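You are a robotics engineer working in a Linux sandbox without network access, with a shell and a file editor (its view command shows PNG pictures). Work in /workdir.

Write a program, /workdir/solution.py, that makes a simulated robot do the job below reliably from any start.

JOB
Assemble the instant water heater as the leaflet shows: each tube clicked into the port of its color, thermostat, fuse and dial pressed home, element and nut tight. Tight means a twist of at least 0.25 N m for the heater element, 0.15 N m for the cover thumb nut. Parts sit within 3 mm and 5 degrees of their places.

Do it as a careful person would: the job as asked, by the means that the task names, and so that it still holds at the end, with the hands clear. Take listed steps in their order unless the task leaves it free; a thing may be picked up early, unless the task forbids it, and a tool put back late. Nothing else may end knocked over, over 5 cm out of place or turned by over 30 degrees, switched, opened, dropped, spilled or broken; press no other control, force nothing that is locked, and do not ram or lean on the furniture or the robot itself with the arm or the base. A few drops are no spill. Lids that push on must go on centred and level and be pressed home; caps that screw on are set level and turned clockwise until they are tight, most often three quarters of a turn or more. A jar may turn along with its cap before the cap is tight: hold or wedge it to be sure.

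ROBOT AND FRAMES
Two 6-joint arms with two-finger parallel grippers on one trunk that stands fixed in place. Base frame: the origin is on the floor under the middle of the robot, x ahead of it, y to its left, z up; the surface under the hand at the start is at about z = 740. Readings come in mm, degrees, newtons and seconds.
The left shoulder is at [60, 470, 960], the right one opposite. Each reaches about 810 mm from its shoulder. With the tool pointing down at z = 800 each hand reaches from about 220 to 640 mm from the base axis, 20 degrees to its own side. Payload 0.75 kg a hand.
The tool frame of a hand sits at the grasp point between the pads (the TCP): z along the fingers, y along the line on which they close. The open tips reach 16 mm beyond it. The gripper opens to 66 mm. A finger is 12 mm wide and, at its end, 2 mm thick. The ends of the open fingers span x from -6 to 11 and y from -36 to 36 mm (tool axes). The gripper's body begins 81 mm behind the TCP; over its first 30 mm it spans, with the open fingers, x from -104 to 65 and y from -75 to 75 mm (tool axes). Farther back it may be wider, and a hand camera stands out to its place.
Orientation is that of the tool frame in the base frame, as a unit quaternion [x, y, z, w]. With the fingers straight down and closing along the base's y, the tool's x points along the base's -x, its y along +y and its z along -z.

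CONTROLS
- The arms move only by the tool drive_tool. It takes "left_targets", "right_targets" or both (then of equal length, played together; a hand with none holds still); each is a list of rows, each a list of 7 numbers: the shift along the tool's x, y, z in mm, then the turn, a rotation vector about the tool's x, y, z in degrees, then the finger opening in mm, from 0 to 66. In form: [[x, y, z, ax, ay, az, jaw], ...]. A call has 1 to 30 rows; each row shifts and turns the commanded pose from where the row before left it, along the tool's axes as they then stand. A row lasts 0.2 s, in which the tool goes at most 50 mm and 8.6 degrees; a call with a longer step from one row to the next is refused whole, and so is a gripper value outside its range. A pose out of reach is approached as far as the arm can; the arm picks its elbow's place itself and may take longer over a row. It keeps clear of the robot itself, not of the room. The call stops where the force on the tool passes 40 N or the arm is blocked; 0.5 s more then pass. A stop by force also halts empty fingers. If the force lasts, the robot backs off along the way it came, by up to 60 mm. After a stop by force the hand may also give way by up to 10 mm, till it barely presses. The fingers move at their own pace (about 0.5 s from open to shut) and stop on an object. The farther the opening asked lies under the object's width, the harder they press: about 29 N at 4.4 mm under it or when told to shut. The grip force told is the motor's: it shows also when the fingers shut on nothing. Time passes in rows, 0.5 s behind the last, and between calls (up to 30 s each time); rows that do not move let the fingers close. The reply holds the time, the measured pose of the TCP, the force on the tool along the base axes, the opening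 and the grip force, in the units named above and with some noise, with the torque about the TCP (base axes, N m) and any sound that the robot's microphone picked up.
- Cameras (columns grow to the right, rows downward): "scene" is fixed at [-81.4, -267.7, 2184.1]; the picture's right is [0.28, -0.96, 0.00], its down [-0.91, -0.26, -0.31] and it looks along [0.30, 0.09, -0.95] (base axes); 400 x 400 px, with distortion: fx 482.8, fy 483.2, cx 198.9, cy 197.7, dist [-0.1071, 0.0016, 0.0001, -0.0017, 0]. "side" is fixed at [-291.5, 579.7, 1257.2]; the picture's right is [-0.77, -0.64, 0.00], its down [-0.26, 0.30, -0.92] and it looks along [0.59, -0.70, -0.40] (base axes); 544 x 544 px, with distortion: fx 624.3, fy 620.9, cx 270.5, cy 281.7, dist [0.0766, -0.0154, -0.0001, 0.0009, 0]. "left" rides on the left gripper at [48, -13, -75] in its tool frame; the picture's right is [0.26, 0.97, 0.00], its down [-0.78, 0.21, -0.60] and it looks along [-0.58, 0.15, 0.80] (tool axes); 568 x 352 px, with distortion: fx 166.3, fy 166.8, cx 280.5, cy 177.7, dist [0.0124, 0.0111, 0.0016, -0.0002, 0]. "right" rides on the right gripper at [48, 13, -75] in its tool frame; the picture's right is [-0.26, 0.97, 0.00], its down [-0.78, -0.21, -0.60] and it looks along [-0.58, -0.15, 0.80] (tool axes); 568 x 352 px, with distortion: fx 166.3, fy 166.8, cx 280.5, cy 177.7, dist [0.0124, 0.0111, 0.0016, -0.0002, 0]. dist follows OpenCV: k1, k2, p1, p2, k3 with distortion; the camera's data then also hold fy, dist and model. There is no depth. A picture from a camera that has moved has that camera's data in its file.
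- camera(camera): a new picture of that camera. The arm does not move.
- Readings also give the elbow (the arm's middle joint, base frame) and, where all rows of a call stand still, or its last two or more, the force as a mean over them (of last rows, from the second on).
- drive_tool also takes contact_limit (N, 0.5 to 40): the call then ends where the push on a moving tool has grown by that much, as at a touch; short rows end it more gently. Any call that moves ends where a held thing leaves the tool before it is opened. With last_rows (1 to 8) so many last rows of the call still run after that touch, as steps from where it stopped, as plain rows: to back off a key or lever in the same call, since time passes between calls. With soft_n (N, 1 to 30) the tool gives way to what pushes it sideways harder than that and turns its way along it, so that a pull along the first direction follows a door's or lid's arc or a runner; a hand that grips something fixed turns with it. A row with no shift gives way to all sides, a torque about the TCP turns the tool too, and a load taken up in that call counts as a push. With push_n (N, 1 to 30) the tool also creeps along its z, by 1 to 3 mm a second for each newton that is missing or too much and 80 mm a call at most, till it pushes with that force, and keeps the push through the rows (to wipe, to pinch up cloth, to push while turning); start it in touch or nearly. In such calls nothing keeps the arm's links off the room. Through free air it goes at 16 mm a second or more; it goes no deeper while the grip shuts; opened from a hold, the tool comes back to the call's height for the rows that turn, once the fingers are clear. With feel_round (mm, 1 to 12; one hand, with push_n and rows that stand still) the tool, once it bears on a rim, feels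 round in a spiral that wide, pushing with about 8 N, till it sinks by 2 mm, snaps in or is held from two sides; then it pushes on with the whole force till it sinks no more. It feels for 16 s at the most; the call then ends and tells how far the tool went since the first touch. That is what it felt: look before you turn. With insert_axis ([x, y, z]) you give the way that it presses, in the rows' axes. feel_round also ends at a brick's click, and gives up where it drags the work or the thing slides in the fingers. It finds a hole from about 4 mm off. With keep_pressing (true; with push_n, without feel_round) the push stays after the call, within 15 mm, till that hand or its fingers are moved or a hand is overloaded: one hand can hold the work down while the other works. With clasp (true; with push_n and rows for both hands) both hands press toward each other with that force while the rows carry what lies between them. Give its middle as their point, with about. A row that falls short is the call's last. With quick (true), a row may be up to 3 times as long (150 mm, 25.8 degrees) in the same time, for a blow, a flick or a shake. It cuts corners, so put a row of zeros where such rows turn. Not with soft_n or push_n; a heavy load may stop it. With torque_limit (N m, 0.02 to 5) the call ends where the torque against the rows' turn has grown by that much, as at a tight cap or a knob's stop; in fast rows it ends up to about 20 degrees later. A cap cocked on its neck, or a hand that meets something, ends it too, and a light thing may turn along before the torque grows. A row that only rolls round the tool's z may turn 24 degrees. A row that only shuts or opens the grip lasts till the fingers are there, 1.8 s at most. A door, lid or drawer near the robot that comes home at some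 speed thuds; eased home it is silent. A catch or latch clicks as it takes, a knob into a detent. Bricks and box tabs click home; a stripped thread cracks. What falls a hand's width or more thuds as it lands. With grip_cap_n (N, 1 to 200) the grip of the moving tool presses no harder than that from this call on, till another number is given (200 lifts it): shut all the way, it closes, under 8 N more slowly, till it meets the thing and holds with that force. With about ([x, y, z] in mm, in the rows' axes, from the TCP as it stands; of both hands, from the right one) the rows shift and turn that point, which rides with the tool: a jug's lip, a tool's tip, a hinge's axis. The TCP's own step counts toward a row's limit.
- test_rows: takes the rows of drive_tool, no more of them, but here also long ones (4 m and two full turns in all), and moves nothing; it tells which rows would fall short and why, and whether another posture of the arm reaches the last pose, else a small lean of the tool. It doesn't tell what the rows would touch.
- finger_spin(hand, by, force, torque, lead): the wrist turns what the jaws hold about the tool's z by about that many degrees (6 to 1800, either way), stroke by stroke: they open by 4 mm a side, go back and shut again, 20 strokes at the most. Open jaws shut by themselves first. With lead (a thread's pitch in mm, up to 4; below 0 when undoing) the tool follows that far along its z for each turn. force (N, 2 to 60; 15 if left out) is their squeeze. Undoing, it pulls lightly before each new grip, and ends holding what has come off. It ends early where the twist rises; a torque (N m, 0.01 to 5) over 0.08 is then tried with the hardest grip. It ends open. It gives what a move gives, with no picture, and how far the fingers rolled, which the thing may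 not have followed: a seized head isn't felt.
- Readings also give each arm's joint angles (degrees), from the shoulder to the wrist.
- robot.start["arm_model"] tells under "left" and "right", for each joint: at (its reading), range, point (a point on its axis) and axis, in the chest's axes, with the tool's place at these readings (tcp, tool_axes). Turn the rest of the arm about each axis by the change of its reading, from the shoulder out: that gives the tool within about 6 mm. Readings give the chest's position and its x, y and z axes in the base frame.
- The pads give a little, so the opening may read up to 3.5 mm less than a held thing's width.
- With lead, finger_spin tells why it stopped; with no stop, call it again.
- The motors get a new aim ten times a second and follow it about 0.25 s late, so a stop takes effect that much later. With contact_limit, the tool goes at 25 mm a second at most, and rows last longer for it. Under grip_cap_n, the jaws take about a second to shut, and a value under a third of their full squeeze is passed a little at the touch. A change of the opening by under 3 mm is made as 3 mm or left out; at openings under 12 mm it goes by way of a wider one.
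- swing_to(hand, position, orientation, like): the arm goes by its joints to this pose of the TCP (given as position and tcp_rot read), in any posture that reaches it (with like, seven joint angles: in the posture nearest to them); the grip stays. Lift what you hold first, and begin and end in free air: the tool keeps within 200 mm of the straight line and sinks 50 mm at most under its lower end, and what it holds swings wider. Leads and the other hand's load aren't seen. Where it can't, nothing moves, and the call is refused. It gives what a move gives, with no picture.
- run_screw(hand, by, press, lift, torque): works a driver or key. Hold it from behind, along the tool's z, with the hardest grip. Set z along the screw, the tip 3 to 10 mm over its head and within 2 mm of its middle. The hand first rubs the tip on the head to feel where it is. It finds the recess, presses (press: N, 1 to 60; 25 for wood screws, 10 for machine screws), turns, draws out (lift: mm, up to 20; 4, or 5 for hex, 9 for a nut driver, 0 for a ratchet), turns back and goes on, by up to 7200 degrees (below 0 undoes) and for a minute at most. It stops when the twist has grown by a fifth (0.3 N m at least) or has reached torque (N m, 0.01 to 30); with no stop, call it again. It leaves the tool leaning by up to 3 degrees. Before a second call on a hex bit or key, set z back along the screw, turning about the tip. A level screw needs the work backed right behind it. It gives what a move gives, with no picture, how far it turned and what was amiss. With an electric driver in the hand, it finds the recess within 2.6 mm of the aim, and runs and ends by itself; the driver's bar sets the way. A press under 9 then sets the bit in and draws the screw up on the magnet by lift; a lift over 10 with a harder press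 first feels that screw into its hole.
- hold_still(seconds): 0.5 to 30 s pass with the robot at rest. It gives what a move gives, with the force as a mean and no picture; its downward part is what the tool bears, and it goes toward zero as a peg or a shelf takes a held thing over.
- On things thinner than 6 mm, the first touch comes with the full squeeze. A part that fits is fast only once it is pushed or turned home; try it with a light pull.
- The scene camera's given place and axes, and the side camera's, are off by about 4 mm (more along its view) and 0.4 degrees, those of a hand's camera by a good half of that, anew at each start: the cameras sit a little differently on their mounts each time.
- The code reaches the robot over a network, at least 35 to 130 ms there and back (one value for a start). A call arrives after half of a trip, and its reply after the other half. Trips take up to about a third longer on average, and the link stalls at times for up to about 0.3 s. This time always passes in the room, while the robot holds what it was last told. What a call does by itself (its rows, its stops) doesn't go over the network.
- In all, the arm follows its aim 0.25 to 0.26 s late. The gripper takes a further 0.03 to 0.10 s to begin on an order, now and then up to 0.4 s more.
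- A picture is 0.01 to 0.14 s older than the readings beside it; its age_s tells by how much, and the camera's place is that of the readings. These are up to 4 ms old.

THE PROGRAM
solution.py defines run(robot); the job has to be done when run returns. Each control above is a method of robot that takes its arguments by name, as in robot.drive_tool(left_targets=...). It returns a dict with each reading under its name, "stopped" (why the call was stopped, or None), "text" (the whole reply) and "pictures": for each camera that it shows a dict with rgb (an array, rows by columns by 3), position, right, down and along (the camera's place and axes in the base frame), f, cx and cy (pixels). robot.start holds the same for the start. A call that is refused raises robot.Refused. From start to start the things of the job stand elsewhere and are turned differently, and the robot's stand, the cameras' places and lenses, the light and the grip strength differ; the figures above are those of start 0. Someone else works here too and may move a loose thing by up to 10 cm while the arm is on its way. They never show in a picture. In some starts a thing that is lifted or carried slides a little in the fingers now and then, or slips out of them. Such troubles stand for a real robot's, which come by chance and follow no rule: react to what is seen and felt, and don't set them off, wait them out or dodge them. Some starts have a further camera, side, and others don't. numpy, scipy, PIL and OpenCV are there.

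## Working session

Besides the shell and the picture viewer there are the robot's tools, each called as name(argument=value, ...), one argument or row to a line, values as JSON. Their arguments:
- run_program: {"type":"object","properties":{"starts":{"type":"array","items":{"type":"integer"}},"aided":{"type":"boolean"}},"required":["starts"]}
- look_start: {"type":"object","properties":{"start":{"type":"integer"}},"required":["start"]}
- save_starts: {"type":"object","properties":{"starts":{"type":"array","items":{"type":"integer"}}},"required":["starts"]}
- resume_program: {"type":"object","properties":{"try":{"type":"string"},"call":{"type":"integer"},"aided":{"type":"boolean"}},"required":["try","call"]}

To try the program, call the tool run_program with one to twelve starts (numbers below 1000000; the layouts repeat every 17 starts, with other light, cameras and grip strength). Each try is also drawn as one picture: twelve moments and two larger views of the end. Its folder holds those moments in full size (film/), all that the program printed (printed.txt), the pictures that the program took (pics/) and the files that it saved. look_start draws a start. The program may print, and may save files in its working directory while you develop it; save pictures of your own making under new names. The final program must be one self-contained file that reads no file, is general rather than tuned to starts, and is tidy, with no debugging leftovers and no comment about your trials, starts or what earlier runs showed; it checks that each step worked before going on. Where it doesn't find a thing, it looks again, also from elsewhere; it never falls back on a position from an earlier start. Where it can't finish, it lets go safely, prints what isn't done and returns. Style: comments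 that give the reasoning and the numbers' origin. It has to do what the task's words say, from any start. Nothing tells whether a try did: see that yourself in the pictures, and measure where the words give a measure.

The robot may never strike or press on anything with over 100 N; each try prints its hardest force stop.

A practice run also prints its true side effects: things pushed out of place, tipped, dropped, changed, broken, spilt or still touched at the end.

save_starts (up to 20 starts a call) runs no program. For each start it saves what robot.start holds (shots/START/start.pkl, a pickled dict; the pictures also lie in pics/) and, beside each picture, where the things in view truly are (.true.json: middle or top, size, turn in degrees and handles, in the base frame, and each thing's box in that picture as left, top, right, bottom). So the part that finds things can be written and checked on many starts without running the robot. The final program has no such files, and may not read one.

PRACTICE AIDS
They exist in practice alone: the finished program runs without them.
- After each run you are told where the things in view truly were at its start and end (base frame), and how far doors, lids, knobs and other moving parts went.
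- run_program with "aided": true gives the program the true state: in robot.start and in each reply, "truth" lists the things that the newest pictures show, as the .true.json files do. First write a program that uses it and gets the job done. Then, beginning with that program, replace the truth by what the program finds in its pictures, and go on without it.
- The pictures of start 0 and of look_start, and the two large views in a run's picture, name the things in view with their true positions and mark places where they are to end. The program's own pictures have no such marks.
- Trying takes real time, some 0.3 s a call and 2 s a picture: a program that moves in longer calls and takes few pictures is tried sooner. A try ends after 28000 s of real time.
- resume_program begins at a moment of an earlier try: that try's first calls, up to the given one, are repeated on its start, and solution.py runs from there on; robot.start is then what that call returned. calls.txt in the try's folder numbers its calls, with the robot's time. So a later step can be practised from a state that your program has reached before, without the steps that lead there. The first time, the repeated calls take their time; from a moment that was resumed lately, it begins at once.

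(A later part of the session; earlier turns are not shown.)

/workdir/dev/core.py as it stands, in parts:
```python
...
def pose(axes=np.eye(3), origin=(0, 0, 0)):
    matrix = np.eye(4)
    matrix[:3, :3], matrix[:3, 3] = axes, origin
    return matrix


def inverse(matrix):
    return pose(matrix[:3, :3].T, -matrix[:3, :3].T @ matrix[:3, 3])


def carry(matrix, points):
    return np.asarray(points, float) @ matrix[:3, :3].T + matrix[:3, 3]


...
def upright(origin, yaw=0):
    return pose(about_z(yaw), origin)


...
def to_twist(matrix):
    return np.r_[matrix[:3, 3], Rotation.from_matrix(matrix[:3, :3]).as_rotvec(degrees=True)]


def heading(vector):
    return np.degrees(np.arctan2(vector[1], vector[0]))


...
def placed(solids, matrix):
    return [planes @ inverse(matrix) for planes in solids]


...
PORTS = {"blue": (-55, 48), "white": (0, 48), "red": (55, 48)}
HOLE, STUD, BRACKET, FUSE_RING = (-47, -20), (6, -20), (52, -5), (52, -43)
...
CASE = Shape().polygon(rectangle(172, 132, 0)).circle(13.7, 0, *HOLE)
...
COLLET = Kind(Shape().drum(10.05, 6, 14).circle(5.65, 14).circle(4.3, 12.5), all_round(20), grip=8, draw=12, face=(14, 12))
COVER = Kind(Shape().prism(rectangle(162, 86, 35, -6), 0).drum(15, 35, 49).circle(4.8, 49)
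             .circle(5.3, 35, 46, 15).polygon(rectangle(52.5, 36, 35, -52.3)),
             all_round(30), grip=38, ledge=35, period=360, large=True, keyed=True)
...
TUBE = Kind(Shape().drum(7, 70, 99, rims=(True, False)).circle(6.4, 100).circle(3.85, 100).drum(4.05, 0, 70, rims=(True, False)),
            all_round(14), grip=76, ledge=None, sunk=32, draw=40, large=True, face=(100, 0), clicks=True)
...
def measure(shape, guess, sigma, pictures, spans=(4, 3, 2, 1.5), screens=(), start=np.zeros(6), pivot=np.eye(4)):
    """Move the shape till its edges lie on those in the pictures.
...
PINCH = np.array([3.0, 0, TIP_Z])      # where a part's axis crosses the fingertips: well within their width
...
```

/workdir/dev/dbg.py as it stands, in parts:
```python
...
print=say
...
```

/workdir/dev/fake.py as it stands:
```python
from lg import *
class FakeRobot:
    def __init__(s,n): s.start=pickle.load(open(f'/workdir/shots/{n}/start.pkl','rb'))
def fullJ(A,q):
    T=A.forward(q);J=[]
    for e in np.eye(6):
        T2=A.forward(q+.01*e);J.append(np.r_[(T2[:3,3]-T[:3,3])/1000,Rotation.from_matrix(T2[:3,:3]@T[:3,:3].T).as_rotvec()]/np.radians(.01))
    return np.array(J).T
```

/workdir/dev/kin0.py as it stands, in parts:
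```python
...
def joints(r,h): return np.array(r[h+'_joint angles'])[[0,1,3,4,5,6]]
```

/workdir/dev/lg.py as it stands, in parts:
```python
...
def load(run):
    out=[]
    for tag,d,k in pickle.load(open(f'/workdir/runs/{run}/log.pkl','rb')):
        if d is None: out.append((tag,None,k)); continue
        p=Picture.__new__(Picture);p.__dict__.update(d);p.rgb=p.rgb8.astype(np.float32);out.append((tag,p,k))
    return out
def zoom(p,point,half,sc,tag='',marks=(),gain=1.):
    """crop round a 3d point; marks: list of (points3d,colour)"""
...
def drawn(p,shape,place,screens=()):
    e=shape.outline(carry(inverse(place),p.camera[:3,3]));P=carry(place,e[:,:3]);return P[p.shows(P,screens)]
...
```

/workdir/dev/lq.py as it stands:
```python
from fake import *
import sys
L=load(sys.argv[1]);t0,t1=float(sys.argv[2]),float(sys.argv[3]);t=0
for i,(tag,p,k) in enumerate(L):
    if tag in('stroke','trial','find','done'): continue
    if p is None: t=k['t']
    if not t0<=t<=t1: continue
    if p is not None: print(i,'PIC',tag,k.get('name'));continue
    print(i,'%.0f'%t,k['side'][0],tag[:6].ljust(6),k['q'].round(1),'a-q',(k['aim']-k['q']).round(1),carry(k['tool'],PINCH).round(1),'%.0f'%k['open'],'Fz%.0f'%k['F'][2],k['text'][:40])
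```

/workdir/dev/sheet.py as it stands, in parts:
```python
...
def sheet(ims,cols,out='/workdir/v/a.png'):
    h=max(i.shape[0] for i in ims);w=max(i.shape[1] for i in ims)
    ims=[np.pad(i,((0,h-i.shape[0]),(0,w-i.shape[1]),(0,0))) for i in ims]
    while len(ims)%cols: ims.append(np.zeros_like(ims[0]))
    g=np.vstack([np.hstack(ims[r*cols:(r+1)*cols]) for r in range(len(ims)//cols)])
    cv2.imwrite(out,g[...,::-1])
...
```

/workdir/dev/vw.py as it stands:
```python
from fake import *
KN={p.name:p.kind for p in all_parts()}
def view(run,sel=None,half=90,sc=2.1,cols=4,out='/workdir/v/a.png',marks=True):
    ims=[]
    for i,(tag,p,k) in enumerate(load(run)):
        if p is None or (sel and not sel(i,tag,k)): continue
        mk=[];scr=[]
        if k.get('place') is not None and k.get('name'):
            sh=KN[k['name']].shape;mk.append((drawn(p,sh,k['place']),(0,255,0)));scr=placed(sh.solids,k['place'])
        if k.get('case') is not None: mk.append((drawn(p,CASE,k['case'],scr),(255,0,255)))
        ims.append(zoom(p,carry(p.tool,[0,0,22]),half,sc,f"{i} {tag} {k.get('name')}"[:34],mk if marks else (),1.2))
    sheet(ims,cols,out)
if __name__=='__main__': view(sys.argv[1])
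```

View /workdir/v/a.png

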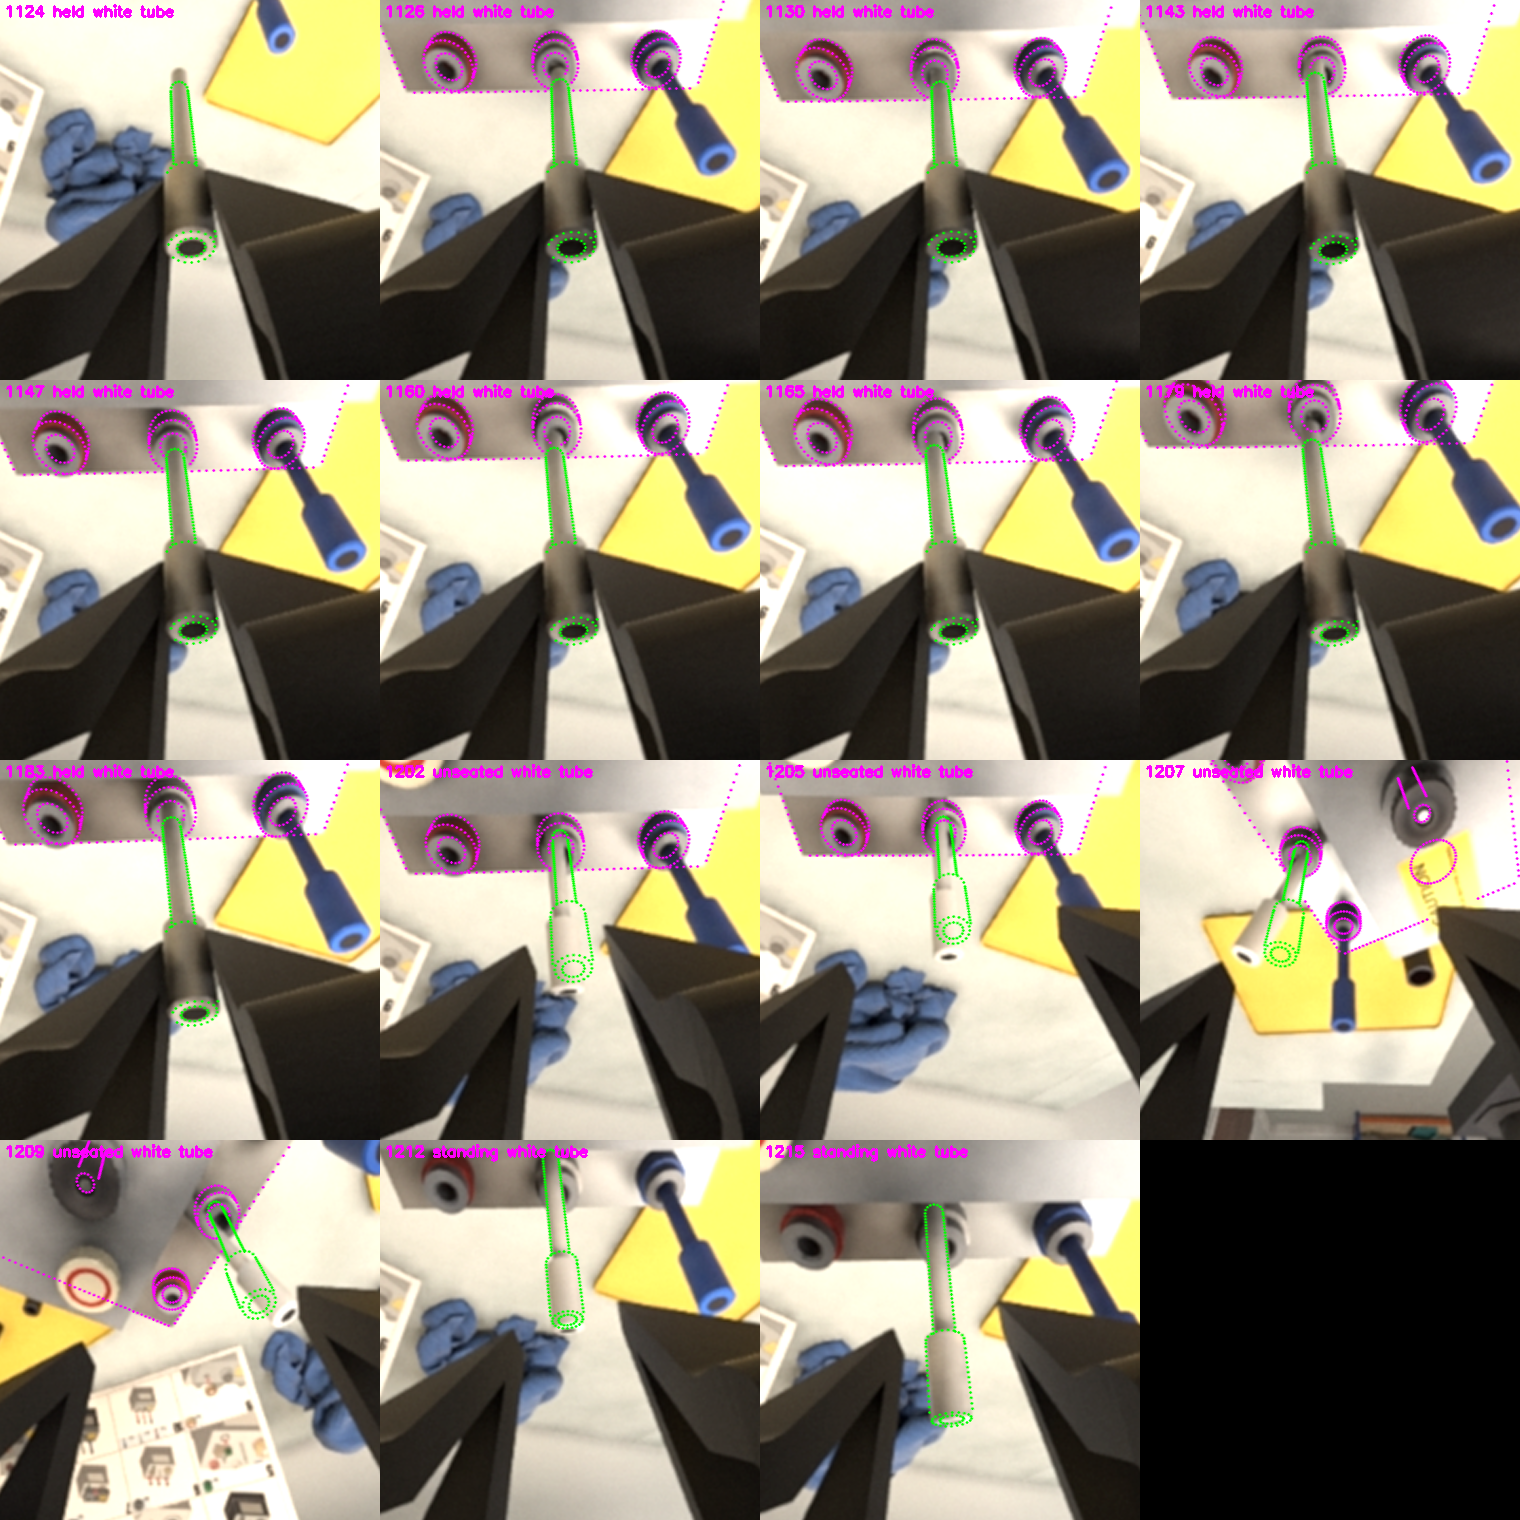

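```bash
cd /workdir/dev; python3 - <<'E'
from vw import *
L=load('027_start38')
ims=[]
for i in (1124,1126,1130,1183):
    tag,p,k=L[i]
    hold=inverse(p.tool)@k['place'];pivot=inverse(hold)@pose(origin=PINCH)
    print(i,'tilt',np.degrees(np.arccos(k['place'][2,2])).round(1),'hold',hold[:3,3].round(1),hold[:3,2].round(3))
    best=None
    for sw in (-9,-6,-3,0,3,6,9):
        m=measure(TUBE.shape,k['place'],(4,0.7,4,1.5,7,6),[p],spans=(3,2,1.5),pivot=pivot,start=(0,0,0,0,sw,0))
        tw=to_twist(inverse(pivot)@inverse(k['place'])@m.place@pivot)
        print('  ',sw,round(m.support,2),m.count,tw.round(1))
        if best is None or m.support>best.support: best=m
    ims.append(zoom(p,carry(p.tool,[0,0,32]),65,3,str(i),[(drawn(p,TUBE.shape,best.place),(0,255,0))],1.2))
for i,(tag,p,k) in enumerate(L):
    if tag=='standing' and k['name']=='white tube' and i<1124:
        ims.append(zoom(p,carry(p.tool,[0,0,32]),65,3,str(i),[(drawn(p,TUBE.shape,k['place']),(0,255,0))],1.2));print(i,k['place'][:3,3],k['place'][:3,2])
sheet(ims,3,'/workdir/v/a.png')
E
python3 lq.py 027_start38 1870 1912
```

```text
1124 tilt 12.3 hold [17.  -1.6 94.5] [-0.22  0.01 -0.98]
   -9 0.7 113 [ 1.1 -0.  -1.8  0.6 -5.7 -1.5]
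   -6 0.71 114 [ 0.9  0.1 -1.7  0.4 -4.5 -1.5]
   -3 0.77 113 [-1.6 -0.3  1.7  0.3 -1.6  0.3]
   0 0.79 114 [-1.  -0.2  1.3  0.1 -0.3  0.4]
   3 0.7 115 [-0.2 -0.1  0.6 -0.1  1.1  0.5]
   6 0.59 114 [-0.1 -0.   0.7 -0.1  1.8  0.7]
   9 0.52 118 [ 2.1  0.4 -1.6 -0.5  4.8  0.5]
1126 tilt 0.9 hold [18.1 -0.9 94.6] [-0.23  0.   -0.97]
   -9 0.76 115 [ 1.8  0.3 -2.9  0.5 -4.7 -2.8]
   -6 0.77 115 [ 1.9  0.4 -2.8  0.2 -3.4 -2.4]
   -3 0.84 113 [-0.4 -0.1  0.1  0.2 -1.3 -0.3]
   0 0.83 115 [-0.1 -0.   0.1 -0.   0.1  0.1]
   3 0.82 117 [ 1.6  0.4 -1.4 -0.5  2.3  0.4]
   6 0.75 117 [ 2.2  0.6 -2.  -0.6  3.7  0.4]
   9 0.56 118 [ 0.8  0.3  0.3 -0.8  8.7  2.4]
1130 tilt 0.9 hold [17.1 -1.2 94.9] [-0.22  0.   -0.98]
   -9 0.77 114 [ 1.9  0.3 -2.9  0.5 -4.5 -2.8]
   -6 0.76 115 [ 2.   0.4 -3.2  0.4 -4.1 -3. ]
   -3 0.85 113 [-0.3 -0.1  0.2  0.1 -0.5 -0. ]
   0 0.79 115 [ 0.   0.  -0.   0.  -0.1 -0. ]
   3 0.77 115 [ 0.7  0.2 -0.6 -0.3  1.4  0.3]
   6 0.79 117 [ 1.7  0.4 -1.6 -0.5  2.7  0.3]
   9 0.5 116 [ 1.6  0.5 -0.6 -0.6  8.1  0.9]
1183 tilt 0.1 hold [27.9 -1.9 91.6] [-0.36  0.01 -0.93]
   -9 0.75 119 [ 2.1  0.4 -3.2  0.1 -5.5 -2.9]
   -6 0.73 119 [ 2.   0.4 -2.9  0.1 -4.9 -2.8]
   -3 0.79 115 [ 0.1  0.  -0.1 -0.  -0.   0. ]
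   0 0.78 115 [ 0.1  0.  -0.1 -0.  -0.1 -0.1]
   3 0.79 117 [ 0.1  0.   0.  -0.1  1.4  0.5]
   6 0.7 118 [ 0.3  0.1  0.3 -0.3  4.7  1.6]
   9 0.62 120 [-2.  -0.2  3.2 -0.3 10.   3.2]
1111 [ 508.73 -317.8   745.7 ] [0. 0. 1.]
1114 [ 510.56 -317.81  743.69] [0. 0. 1.]
1109 1872 r follow [ 19.3   3.3 101.7  -2.9  39.7   4.8] a-q [-0.1 -1.2 -0.4  0.1  0.1 -0.1] [ 526.3 -311.1 1005. ] 32 Fz-0 
1110 1874 r follow [ 19.2  19.1 101.6  -2.7  40.3   4.2] a-q [-0.  -1.1 -0.2 -0.2 -0.5  0.4] [ 518.7 -314.2  868.8] 32 Fz-1 
1111 PIC standing white tube
1112 1878 r dip    [ 19.2  23.5 102.   -2.8  39.6   4.4] a-q [-0.  -0.3 -0.6 -0.   0.3  0.3] [ 510.9 -317.1  830.7] 32 Fz2 
1113 1880 r dip    [ 19.1  24.  102.1  -2.4  39.7   4. ] a-q [ 0.  -0.3 -0.7 -0.5  0.1  0.7] [ 508.4 -317.1  825.5] 32 Fz1 
1114 PIC standing white tube
1115 1882 r follow [ 19.2  24.5 101.2  -2.8  40.5   4.6] a-q [-0.1 -1.  -0.6  0.  -0.3  0. ] [ 510.9 -317.   826. ] 32 Fz0 
1116 1883 r dip    [ 19.2  24.9 101.2  -2.9  40.    4.6] a-q [-0.1 -0.4 -0.7  0.   0.1  0. ] [ 511.3 -317.1  823. ] 32 Fz2 
1117 1884 r dip    [ 19.2  25.3 101.1  -2.9  40.5   4.4] a-q [-0.1 -0.6 -0.5  0.1 -0.3  0.2] [ 509.8 -317.9  819.7] 32 Fz2 
1118 1885 r dip    [ 19.2  25.  101.2  -2.9  40.3   4.5] a-q [-0.  -1.5 -0.7  0.1 -0.1  0.1] [ 510.2 -317.7  821.8] 32 Fz-4 
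1119 1886 r dip    [ 19.1  25.  101.2  -2.8  40.6   4.4] a-q [-0.  -0.6 -0.6 -0.  -0.4  0.2] [ 509.7 -317.9  821.7] 32 Fz-0 
1120 1887 r grip   [ 19.2  25.  101.2  -3.2  40.4   4.7] a-q [-0.1 -0.6 -0.7  0.4 -0.2 -0.1] [ 510.3 -318.2  821.8] 13 Fz1 
1121 1890 r follow [19.2 20.5 98.6 -2.7 47.5  4.2] a-q [ 0.  -1.  -0.7 -0.3 -0.   0.2] [ 509.8 -317.6  865.9] 13 Fz-1 
1122 1893 r follow [19.2 -4.  98.7 -2.7 47.8  4.3] a-q [-0.  -0.9 -1.   0.  -0.3 -0.1] [ 505.3 -319.3 1070.3] 13 Fz-2 
1123 1897 r follow [46.6 35.  34.9 -1.9 86.7  0.3] a-q [-0.2 -1.5 -0.1  0.2 -0.1  0. ] [ 466.8  -43.5 1078.8] 13 Fz7 
1124 PIC held white tube
1125 1900 r follow [46.3 46.2 28.  -1.  93.   0.3] a-q [-0.1 -1.4 -0.4  0.1 -0.2 -0.1] [471.3 -39.1 997.4] 13 Fz1 
1126 PIC held white tube
1127 1902 r dip    [46.3 46.1 30.  -0.8 91.9  0.4] a-q [-0.2 -0.1 -2.4 -0.1  0.9 -0.1] [470.4 -38.9 988.3] 13 Fz1 
1128 1903 r dip    [46.2 46.5 29.3 -0.8 92.4  0.3] a-q [-0.1 -0.2 -1.7 -0.   0.4 -0.1] [470.6 -39.2 987.8] 13 Fz-6 
1129 1904 r dip    [46.2 46.5 29.7 -0.8 91.7  0.3] a-q [-0.1 -0.  -2.1 -0.   1.1 -0.1] [472.  -38.1 986.2] 13 Fz5 
1130 PIC held white tube
1131 1905 r nudge  [46.2 46.5 29.8 -1.2 92.3  0.4] a-q [-0.1 -0.1 -2.1  0.1  0.7 -0.2] [471.  -40.6 984.8] 13 Fz2 
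1132 1907 r nudge  [46.2 46.9 29.3 -1.2 92.5  0. ] a-q [-0.1 -0.4 -1.6  0.2  0.2  0. ] [471.6 -40.4 984. ] 13 Fz0 
1133 1909 r nudge  [46.2 46.8 29.7 -1.1 92.   0.4] a-q [-0.1 -0.4 -2.   0.1  0.6 -0.1] [472.1 -39.4 982.5] 13 Fz-4 
1134 1910 r dip    [46.2 46.9 30.  -0.8 91.8  0.3] a-q [-0.1  0.2 -2.4 -0.1  0.7 -0. ] [471.4 -39.2 979.9] 13 Fz1 
```

View /workdir/v/a.png

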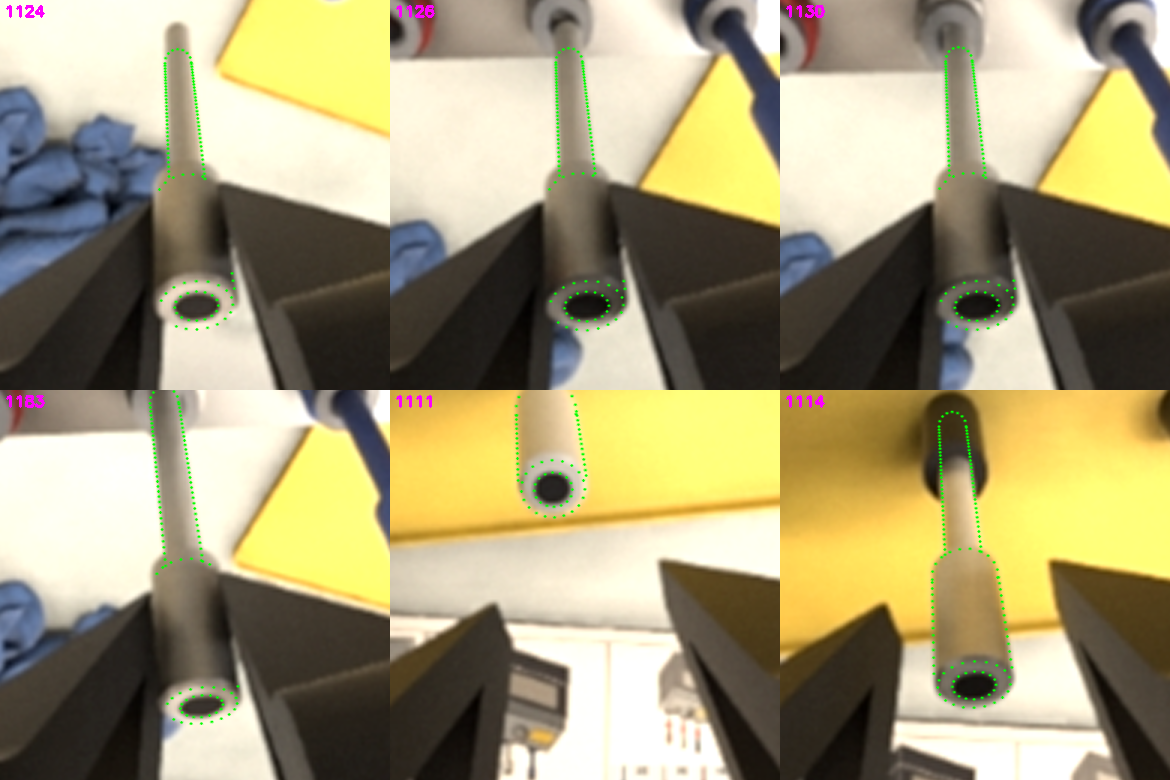

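```bash
cd /workdir/dev; python3 - <<'E'
from vw import *
import json,glob
for s in (0,4,7):
    for f in glob.glob(f'/workdir/shots/{s}/pics/*scene.true.json'):
        d=json.load(open(f));d=d if isinstance(d,list) else d.get('things',d)
        for t in d:
            if 'tube' in t['name']: print(s,{k:t[k] for k in t if k in('name','centre','size','foot_top_z')})
ims=[]
for run in ('027_start38','027_start24','027_start20','027_start18','027_start17'):
    L=load(run);seen={}
    for i,(tag,p,k) in enumerate(L):
        if tag in('held','heldlost') and 'tube' in k['name']:
            seen[k['name']]=seen.get(k['name'],0)+1
            if seen[k['name']]==1:
                ims.append(zoom(p,carry(p.tool,[0,0,40]),65,2.3,run[9:]+' '+str(i),[(drawn(p,TUBE.shape,k['place']),(0,255,0))],1.2))
    del L
sheet(ims,5,'/workdir/v/a.png')
E
```

```text
0 {'name': 'blue inlet tube', 'centre': [455.0, -264.0, 794.0], 'size': [14.0, 14.0, 100.0], 'foot_top_z': [744.0, 844.0]}
0 {'name': 'white vent tube', 'centre': [455.0, -334.0, 794.0], 'size': [14.0, 14.0, 100.0], 'foot_top_z': [744.0, 844.0]}
0 {'name': 'red outlet tube', 'centre': [455.0, -404.0, 794.0], 'size': [14.0, 14.0, 100.0], 'foot_top_z': [744.0, 844.0]}
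0 {'name': 'tube tray', 'centre': [375.0, -334.0, 757.0], 'size': [250.0, 330.0, 34.0], 'foot_top_z': [740.0, 774.0]}
4 {'name': 'blue inlet tube', 'centre': [501.0, -253.0, 794.0], 'size': [14.0, 14.0, 100.0], 'foot_top_z': [744.0, 844.0]}
4 {'name': 'white vent tube', 'centre': [505.0, -323.0, 794.0], 'size': [14.0, 14.0, 100.0], 'foot_top_z': [744.0, 844.0]}
4 {'name': 'red outlet tube', 'centre': [509.0, -392.0, 794.0], 'size': [14.0, 14.0, 100.0], 'foot_top_z': [744.0, 844.0]}
4 {'name': 'tube tray', 'centre': [425.0, -327.0, 757.0], 'size': [250.0, 330.0, 34.0], 'foot_top_z': [740.0, 774.0]}
7 {'name': 'blue inlet tube', 'centre': [508.0, -289.0, 794.0], 'size': [14.0, 14.0, 100.0], 'foot_top_z': [744.0, 844.0]}
7 {'name': 'white vent tube', 'centre': [514.0, -359.0, 794.0], 'size': [14.0, 14.0, 100.0], 'foot_top_z': [744.0, 844.0]}
7 {'name': 'red outlet tube', 'centre': [521.0, -428.0, 794.0], 'size': [14.0, 14.0, 100.0], 'foot_top_z': [744.0, 844.0]}
7 {'name': 'tube tray', 'centre': [435.0, -366.0, 757.0], 'size': [250.0, 330.0, 34.0], 'foot_top_z': [740.0, 774.0]}
```

View /workdir/v/a.png

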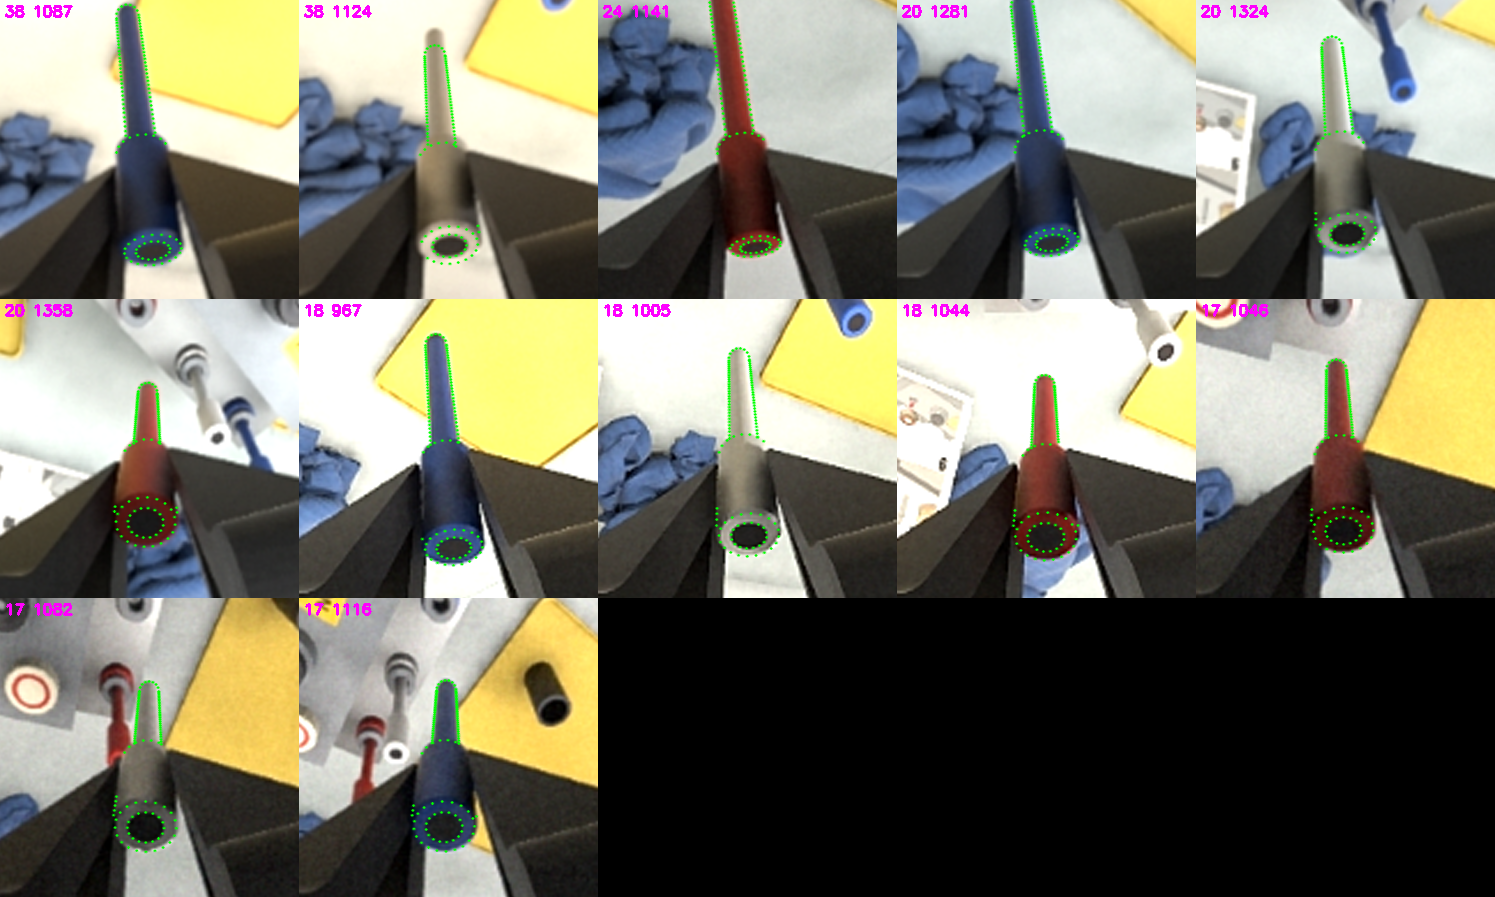

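```bash
cd /workdir/dev; python3 - <<'E'
from vw import *
L=load('027_start38')
ims=[]
for i in (1124,1126):
    tag,p,k=L[i]
    hold=inverse(p.tool)@k['place'];pivot=inverse(hold)@pose(origin=PINCH)
    R=[]
    for sw in (-4,0,4,8,12):
      for dz in (-8,-4,0,4,8,12):
        for dx in (-4,0,4):
          m=measure(TUBE.shape,k['place'],(8,1,8,2,10,6),[p],spans=(3,2,1.5),pivot=pivot,start=(dx,0,dz,0,sw,0))
          tw=to_twist(inverse(pivot)@inverse(k['place'])@m.place@pivot)
          R.append((m.support,m.count,tw.round(1),m.place))
    R.sort(key=lambda r:-r[0])
    for r in R[:6]: print(i,round(r[0],2),r[1],r[2],(inverse(p.tool)@r[3])[:3,3].round(1))
    ims.append(zoom(p,carry(p.tool,[0,0,32]),70,5,str(i),[(drawn(p,TUBE.shape,R[0][3]),(0,255,0))],1.2))
sheet(ims,2,'/workdir/v/a.png')
E
```

```text
1124 0.78 114 [-1.2 -0.3  1.6  0.1 -0.2  0.4] [15.6 -1.9 96.1]
1124 0.76 114 [-1.9 -0.4  2.   0.3 -1.7  0.3] [12.9 -2.4 96.9]
1124 0.76 113 [-2.  -0.4  2.1  0.3 -1.7  0.3] [12.7 -2.4 97. ]
1124 0.75 113 [-1.7 -0.4  1.9  0.3 -1.3  0.3] [13.5 -2.3 96.7]
1124 0.75 119 [-2.4 -1.3 12.1 -0.7  4.8  4.2] [ 21.1  -0.7 105.1]
1124 0.74 116 [-2.9 -0.7  9.9 -0.4  5.4  2.3] [ 21.4  -1.1 102.8]
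1126 0.85 115 [-0.1 -0.   0.2  0.   0.1  0. ] [18.1 -1.  94.8]
1126 0.84 116 [ 1.1  0.3 -0.8 -0.5  2.6  0.5] [22.8  0.2 93.1]
1126 0.84 113 [-0.4 -0.1  0.1  0.2 -1.3 -0.2] [16.  -1.4 95.1]
1126 0.83 118 [ 2.   0.5 -2.1 -0.6  2.1  0.2] [22.9  0.4 92. ]
1126 0.83 118 [ 1.9  0.5 -2.  -0.6  2.1  0.2] [22.9  0.4 92. ]
1126 0.82 114 [-0.2 -0.1 -0.2  0.2 -1.5 -0.3] [15.9 -1.4 94.8]
```

View /workdir/v/a.png

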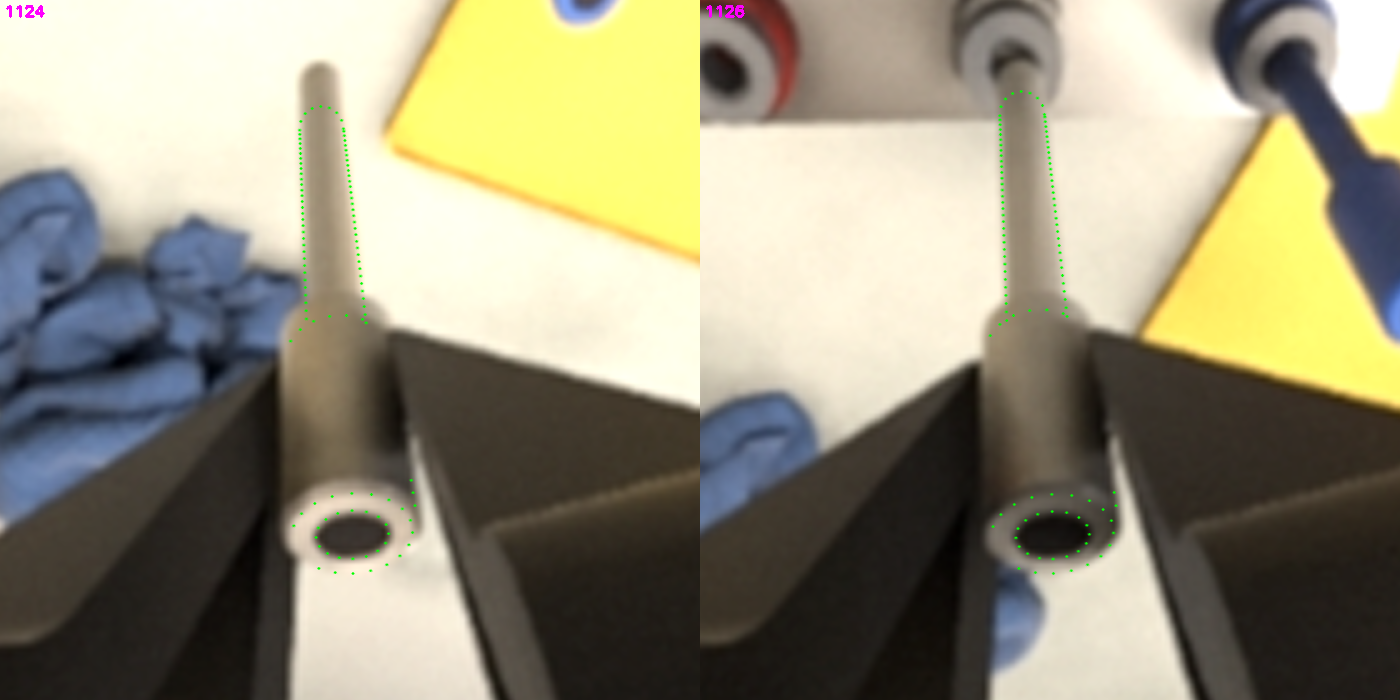

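```bash
cd /workdir/dev; python3 - <<'E'
from vw import *
L=load('027_start24')
idx=[]
for i,(tag,p,k) in enumerate(L):
    if p is None: t=k['t']
    if 1930<t<2200 and tag in('trial','caselost'):
        print(i,round(t),tag,k.get('name'),*( [k['a'].round(1),k['b'].round(1),k['ok'],round(k['F']),k['lean']] if tag=='trial' else []))
    if 1930<t<2200 and tag in('held','heldlost','caselost'): idx.append(i)
print(idx)
for i in idx:
    tag,p,k=L[i]
    if tag!='caselost':
        hold=inverse(p.tool)@k['place'];print(i,tag,hold[:3,3].round(1),'swivel',np.degrees(np.arcsin(-hold[0,2])).round(1),'q',p.joints.round(1),'case',k['case'][:3,3].round(1),heading(k['case'][:3,0]).round(1),tilt if 0 else '')
del L
view('027_start24',lambda i,t,k:i in idx[:5]+idx[7:20:2],half=110,sc=1.7,cols=4)
E
```

```text
1153 1986 trial red tube [-0.3 -0.4 20.9] [ 0.1  1.3 18.5] False 3 30
1168 2005 trial red tube [-0.1 -0.5 21.3] [ 0.3  0.9 18.7] False 1 30
1183 2024 trial red tube [ 0.5  0.6 23.5] [ 2.5  1.7 19. ] False 5 30
1197 2043 trial red tube [-1.2  0.5 21.9] [-1.7  1.7 19.4] False 4 30
1213 2070 trial red tube [ 0.6  1.6 21.9] [ 1.1  8.8 11.1] False 8 30
1224 2085 trial red tube [ 0.6 -0.6 24.2] [ 0.3  2.  19.5] False 6 30
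1239 2106 trial red tube [ 0.2  1.2 20.8] [ 0.4  3.5 19.5] False 5 30
1246 2115 caselost None
1273 2189 caselost None
[1141, 1143, 1147, 1156, 1161, 1171, 1177, 1186, 1189, 1200, 1203, 1216, 1220, 1227, 1231, 1245, 1246, 1272, 1273]
1141 held [42.9  0.8 84.1] swivel 31.0 q [47.3 38.1 40.8 -4.7 64.4  5.9] case [443.2 -25.9 880.1] -16.5 
1143 held [42.8  0.7 84.6] swivel 31.3 q [47.3 40.9 43.5 -5.4 62.1  6.2] case [443.  -25.8 880.1] -16.4 
1147 held [43.   0.8 84.6] swivel 31.5 q [47.3 41.5 43.7 -5.2 62.3  6.5] case [443.4 -25.5 879.6] -16.5 
1156 held [43.7  0.  83.6] swivel 32.5 q [47.4 43.1 38.7 -5.3 65.9  6.4] case [443.5 -25.2 879.4] -16.5 
1161 held [43.8  0.2 83.4] swivel 32.5 q [47.4 43.8 39.3 -5.  65.2  6.4] case [444.  -25.3 879.4] -16.6 
1171 held [43.1 -0.1 83.6] swivel 32.1 q [47.4 45.9 33.4 -5.1 69.2  6.3] case [443.7 -25.3 879.3] -16.6 
1177 held [43.3  0.1 83.5] swivel 32.2 q [47.3 40.9 45.7 -5.3 60.1  6.4] case [443.5 -25.2 879.1] -16.5 
1186 held [44.7  0.6 82. ] swivel 33.4 q [47.3 42.  41.9 -5.1 63.   6.4] case [443.6 -25.  879. ] -16.5 
1189 held [44.7  0.7 81.9] swivel 33.3 q [47.3 42.8 42.2 -5.2 62.1  6.4] case [443.5 -25.2 879. ] -16.6 
1200 held [46.2  0.8 80.7] swivel 34.5 q [47.7 40.3 45.2 -5.7 60.   7. ] case [443.5 -25.1 879.1] -16.6 
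1203 held [46.2  0.9 80.6] swivel 34.5 q [47.7 40.9 45.9 -6.2 58.6  6.8] case [443.8 -24.9 879.1] -16.6 
1216 held [48.1  0.7 78.9] swivel 36.5 q [47.8 44.9 37.6 -5.8 63.3  7. ] case [443.7 -25.  879. ] -16.6 
1220 held [48.2  0.9 78.8] swivel 36.8 q [47.4 36.6 55.5 -6.2 50.3  7.2] case [443.7 -25.2 878.9] -16.5 
1227 held [48.9  0.7 78. ] swivel 37.4 q [47.6 37.6 52.  -6.1 52.2  7.3] case [443.8 -25.2 878.9] -16.5 
1231 held [49.1  0.9 77.9] swivel 37.5 q [47.6 36.3 56.4 -6.6 48.7  7.8] case [443.9 -25.  879. ] -16.5 
1245 held [49.4  0.7 77.5] swivel 38.3 q [47.7 31.2 57.  -6.6 48.2  7.6] case [443.9 -24.8 878.9] -16.5 
1272 held [46.7  0.8 81.3] swivel 35.1 q [49.1 21.  73.6 -8.6 40.7 10.9] case [443.5  50.8 880. ] -105.8 
```

View /workdir/v/a.png

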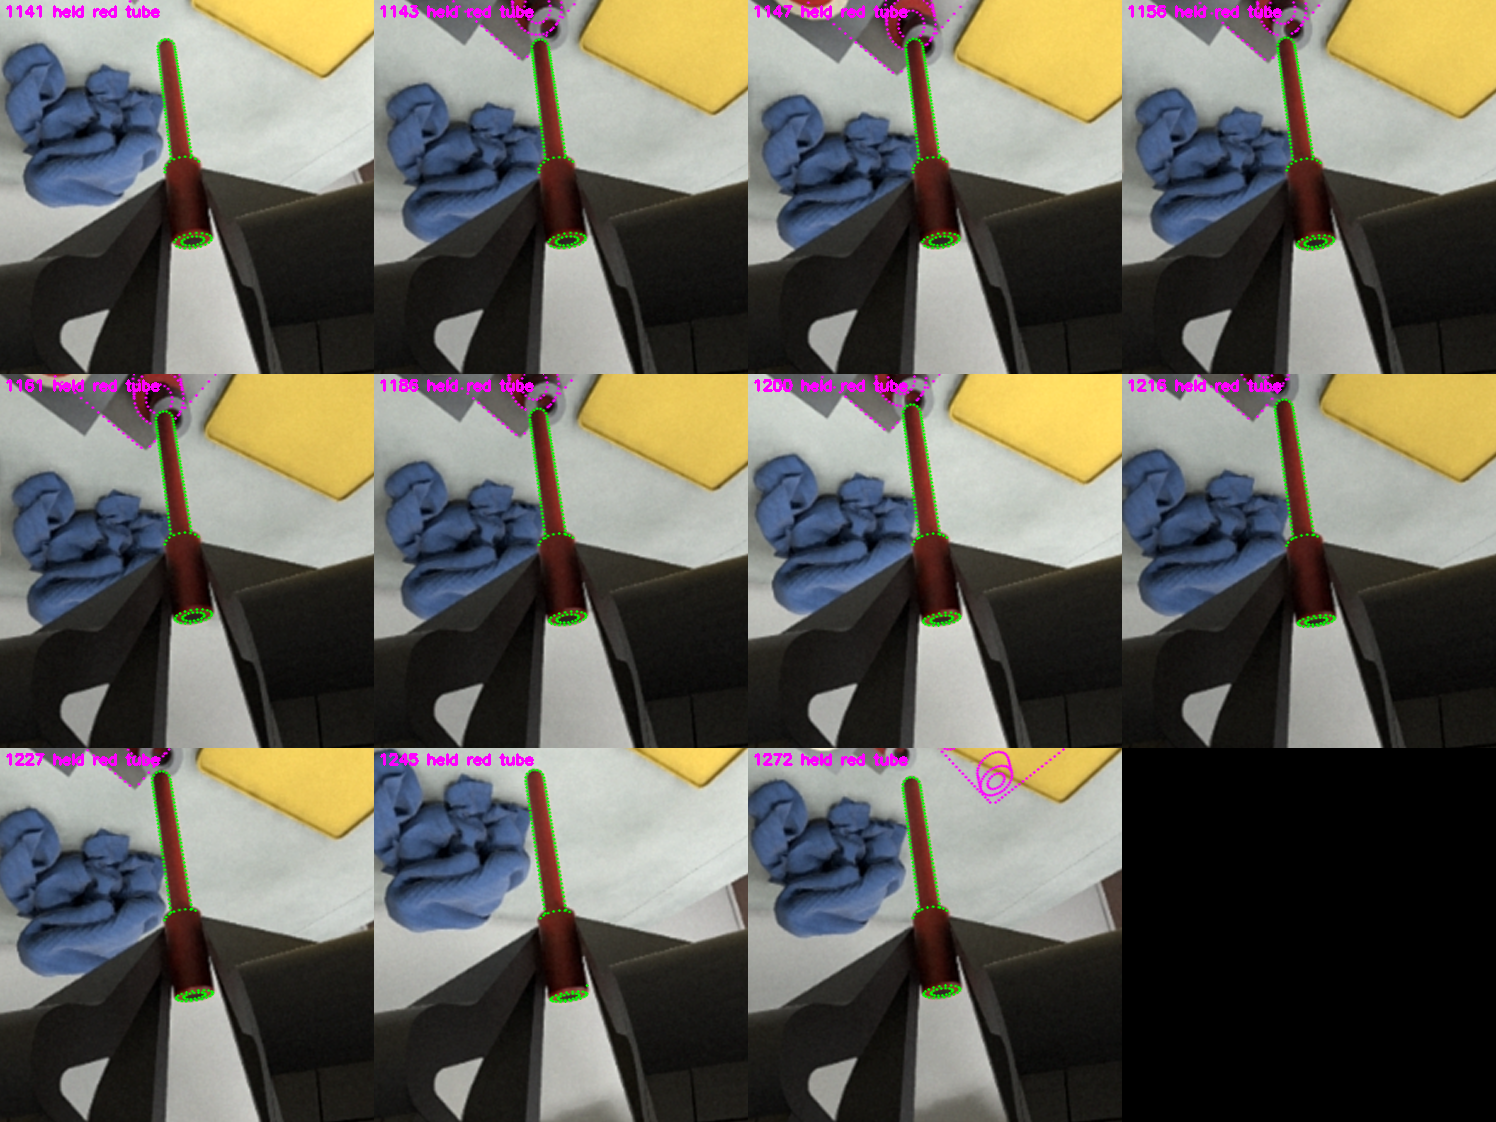

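```bash
cd /workdir/dev; python3 - <<'E'
from vw import *
L=load('027_start24')
ims=[]
for i in (1147,1203):
    tag,p,k=L[i];case=k['case']
    scr=placed(TUBE.shape.solids,k['place'])
    mk=[(drawn(p,CASE,case,scr),(255,0,255))]
    for c,sp in PORTS.items(): mk.append((drawn(p,COLLET.shape,case@upright((*sp,5.8)),scr),(0,255,255)))
    mk.append((drawn(p,COVER.shape,case@upright((*STUD,0)),scr),(0,255,0)))
    im=zoom(p,(284,176),284,2.8,str(i),mk,1.2);ims.append(im[300:850])
cv2.imwrite('/workdir/v/a.png',np.vstack(ims)[...,::-1])
for i,(tag,p,k) in enumerate(L):
    if tag in('seated','held') and (i>1040 and i<1150): print(i,tag,k['name'],k['case'][:3,3].round(1),heading(k['case'][:3,0]).round(2),k['case'][:2,2].round(3),carry(k['case'],(55,48,0)).round(1))
E
```

```text
1046 seated thumb nut [443.3 -25.7 879.9] -16.23 [-0. -0.] [509.5   5.1 880. ]
1088 seated thumb nut [443.3 -25.4 879.9] -16.25 [-0.  0.] [509.6   5.3 880. ]
1108 held dial [443.3 -25.4 879.9] -16.25 [-0.  0.] [509.6   5.3 880. ]
1110 held dial [443.1 -25.3 880. ] -16.49 [-0.  0.] [509.5   5.1 880.1]
1113 held dial [442.8 -25.8 880.2] -16.45 [-0. -0.] [509.2   4.6 880.4]
1141 held red tube [443.2 -25.9 880.1] -16.48 [-0. -0.] [509.6   4.5 880.2]
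1143 held red tube [443.  -25.8 880.1] -16.42 [-0. -0.] [509.4   4.7 880.2]
1147 held red tube [443.4 -25.5 879.6] -16.45 [0. 0.] [509.8   4.9 879.6]
```

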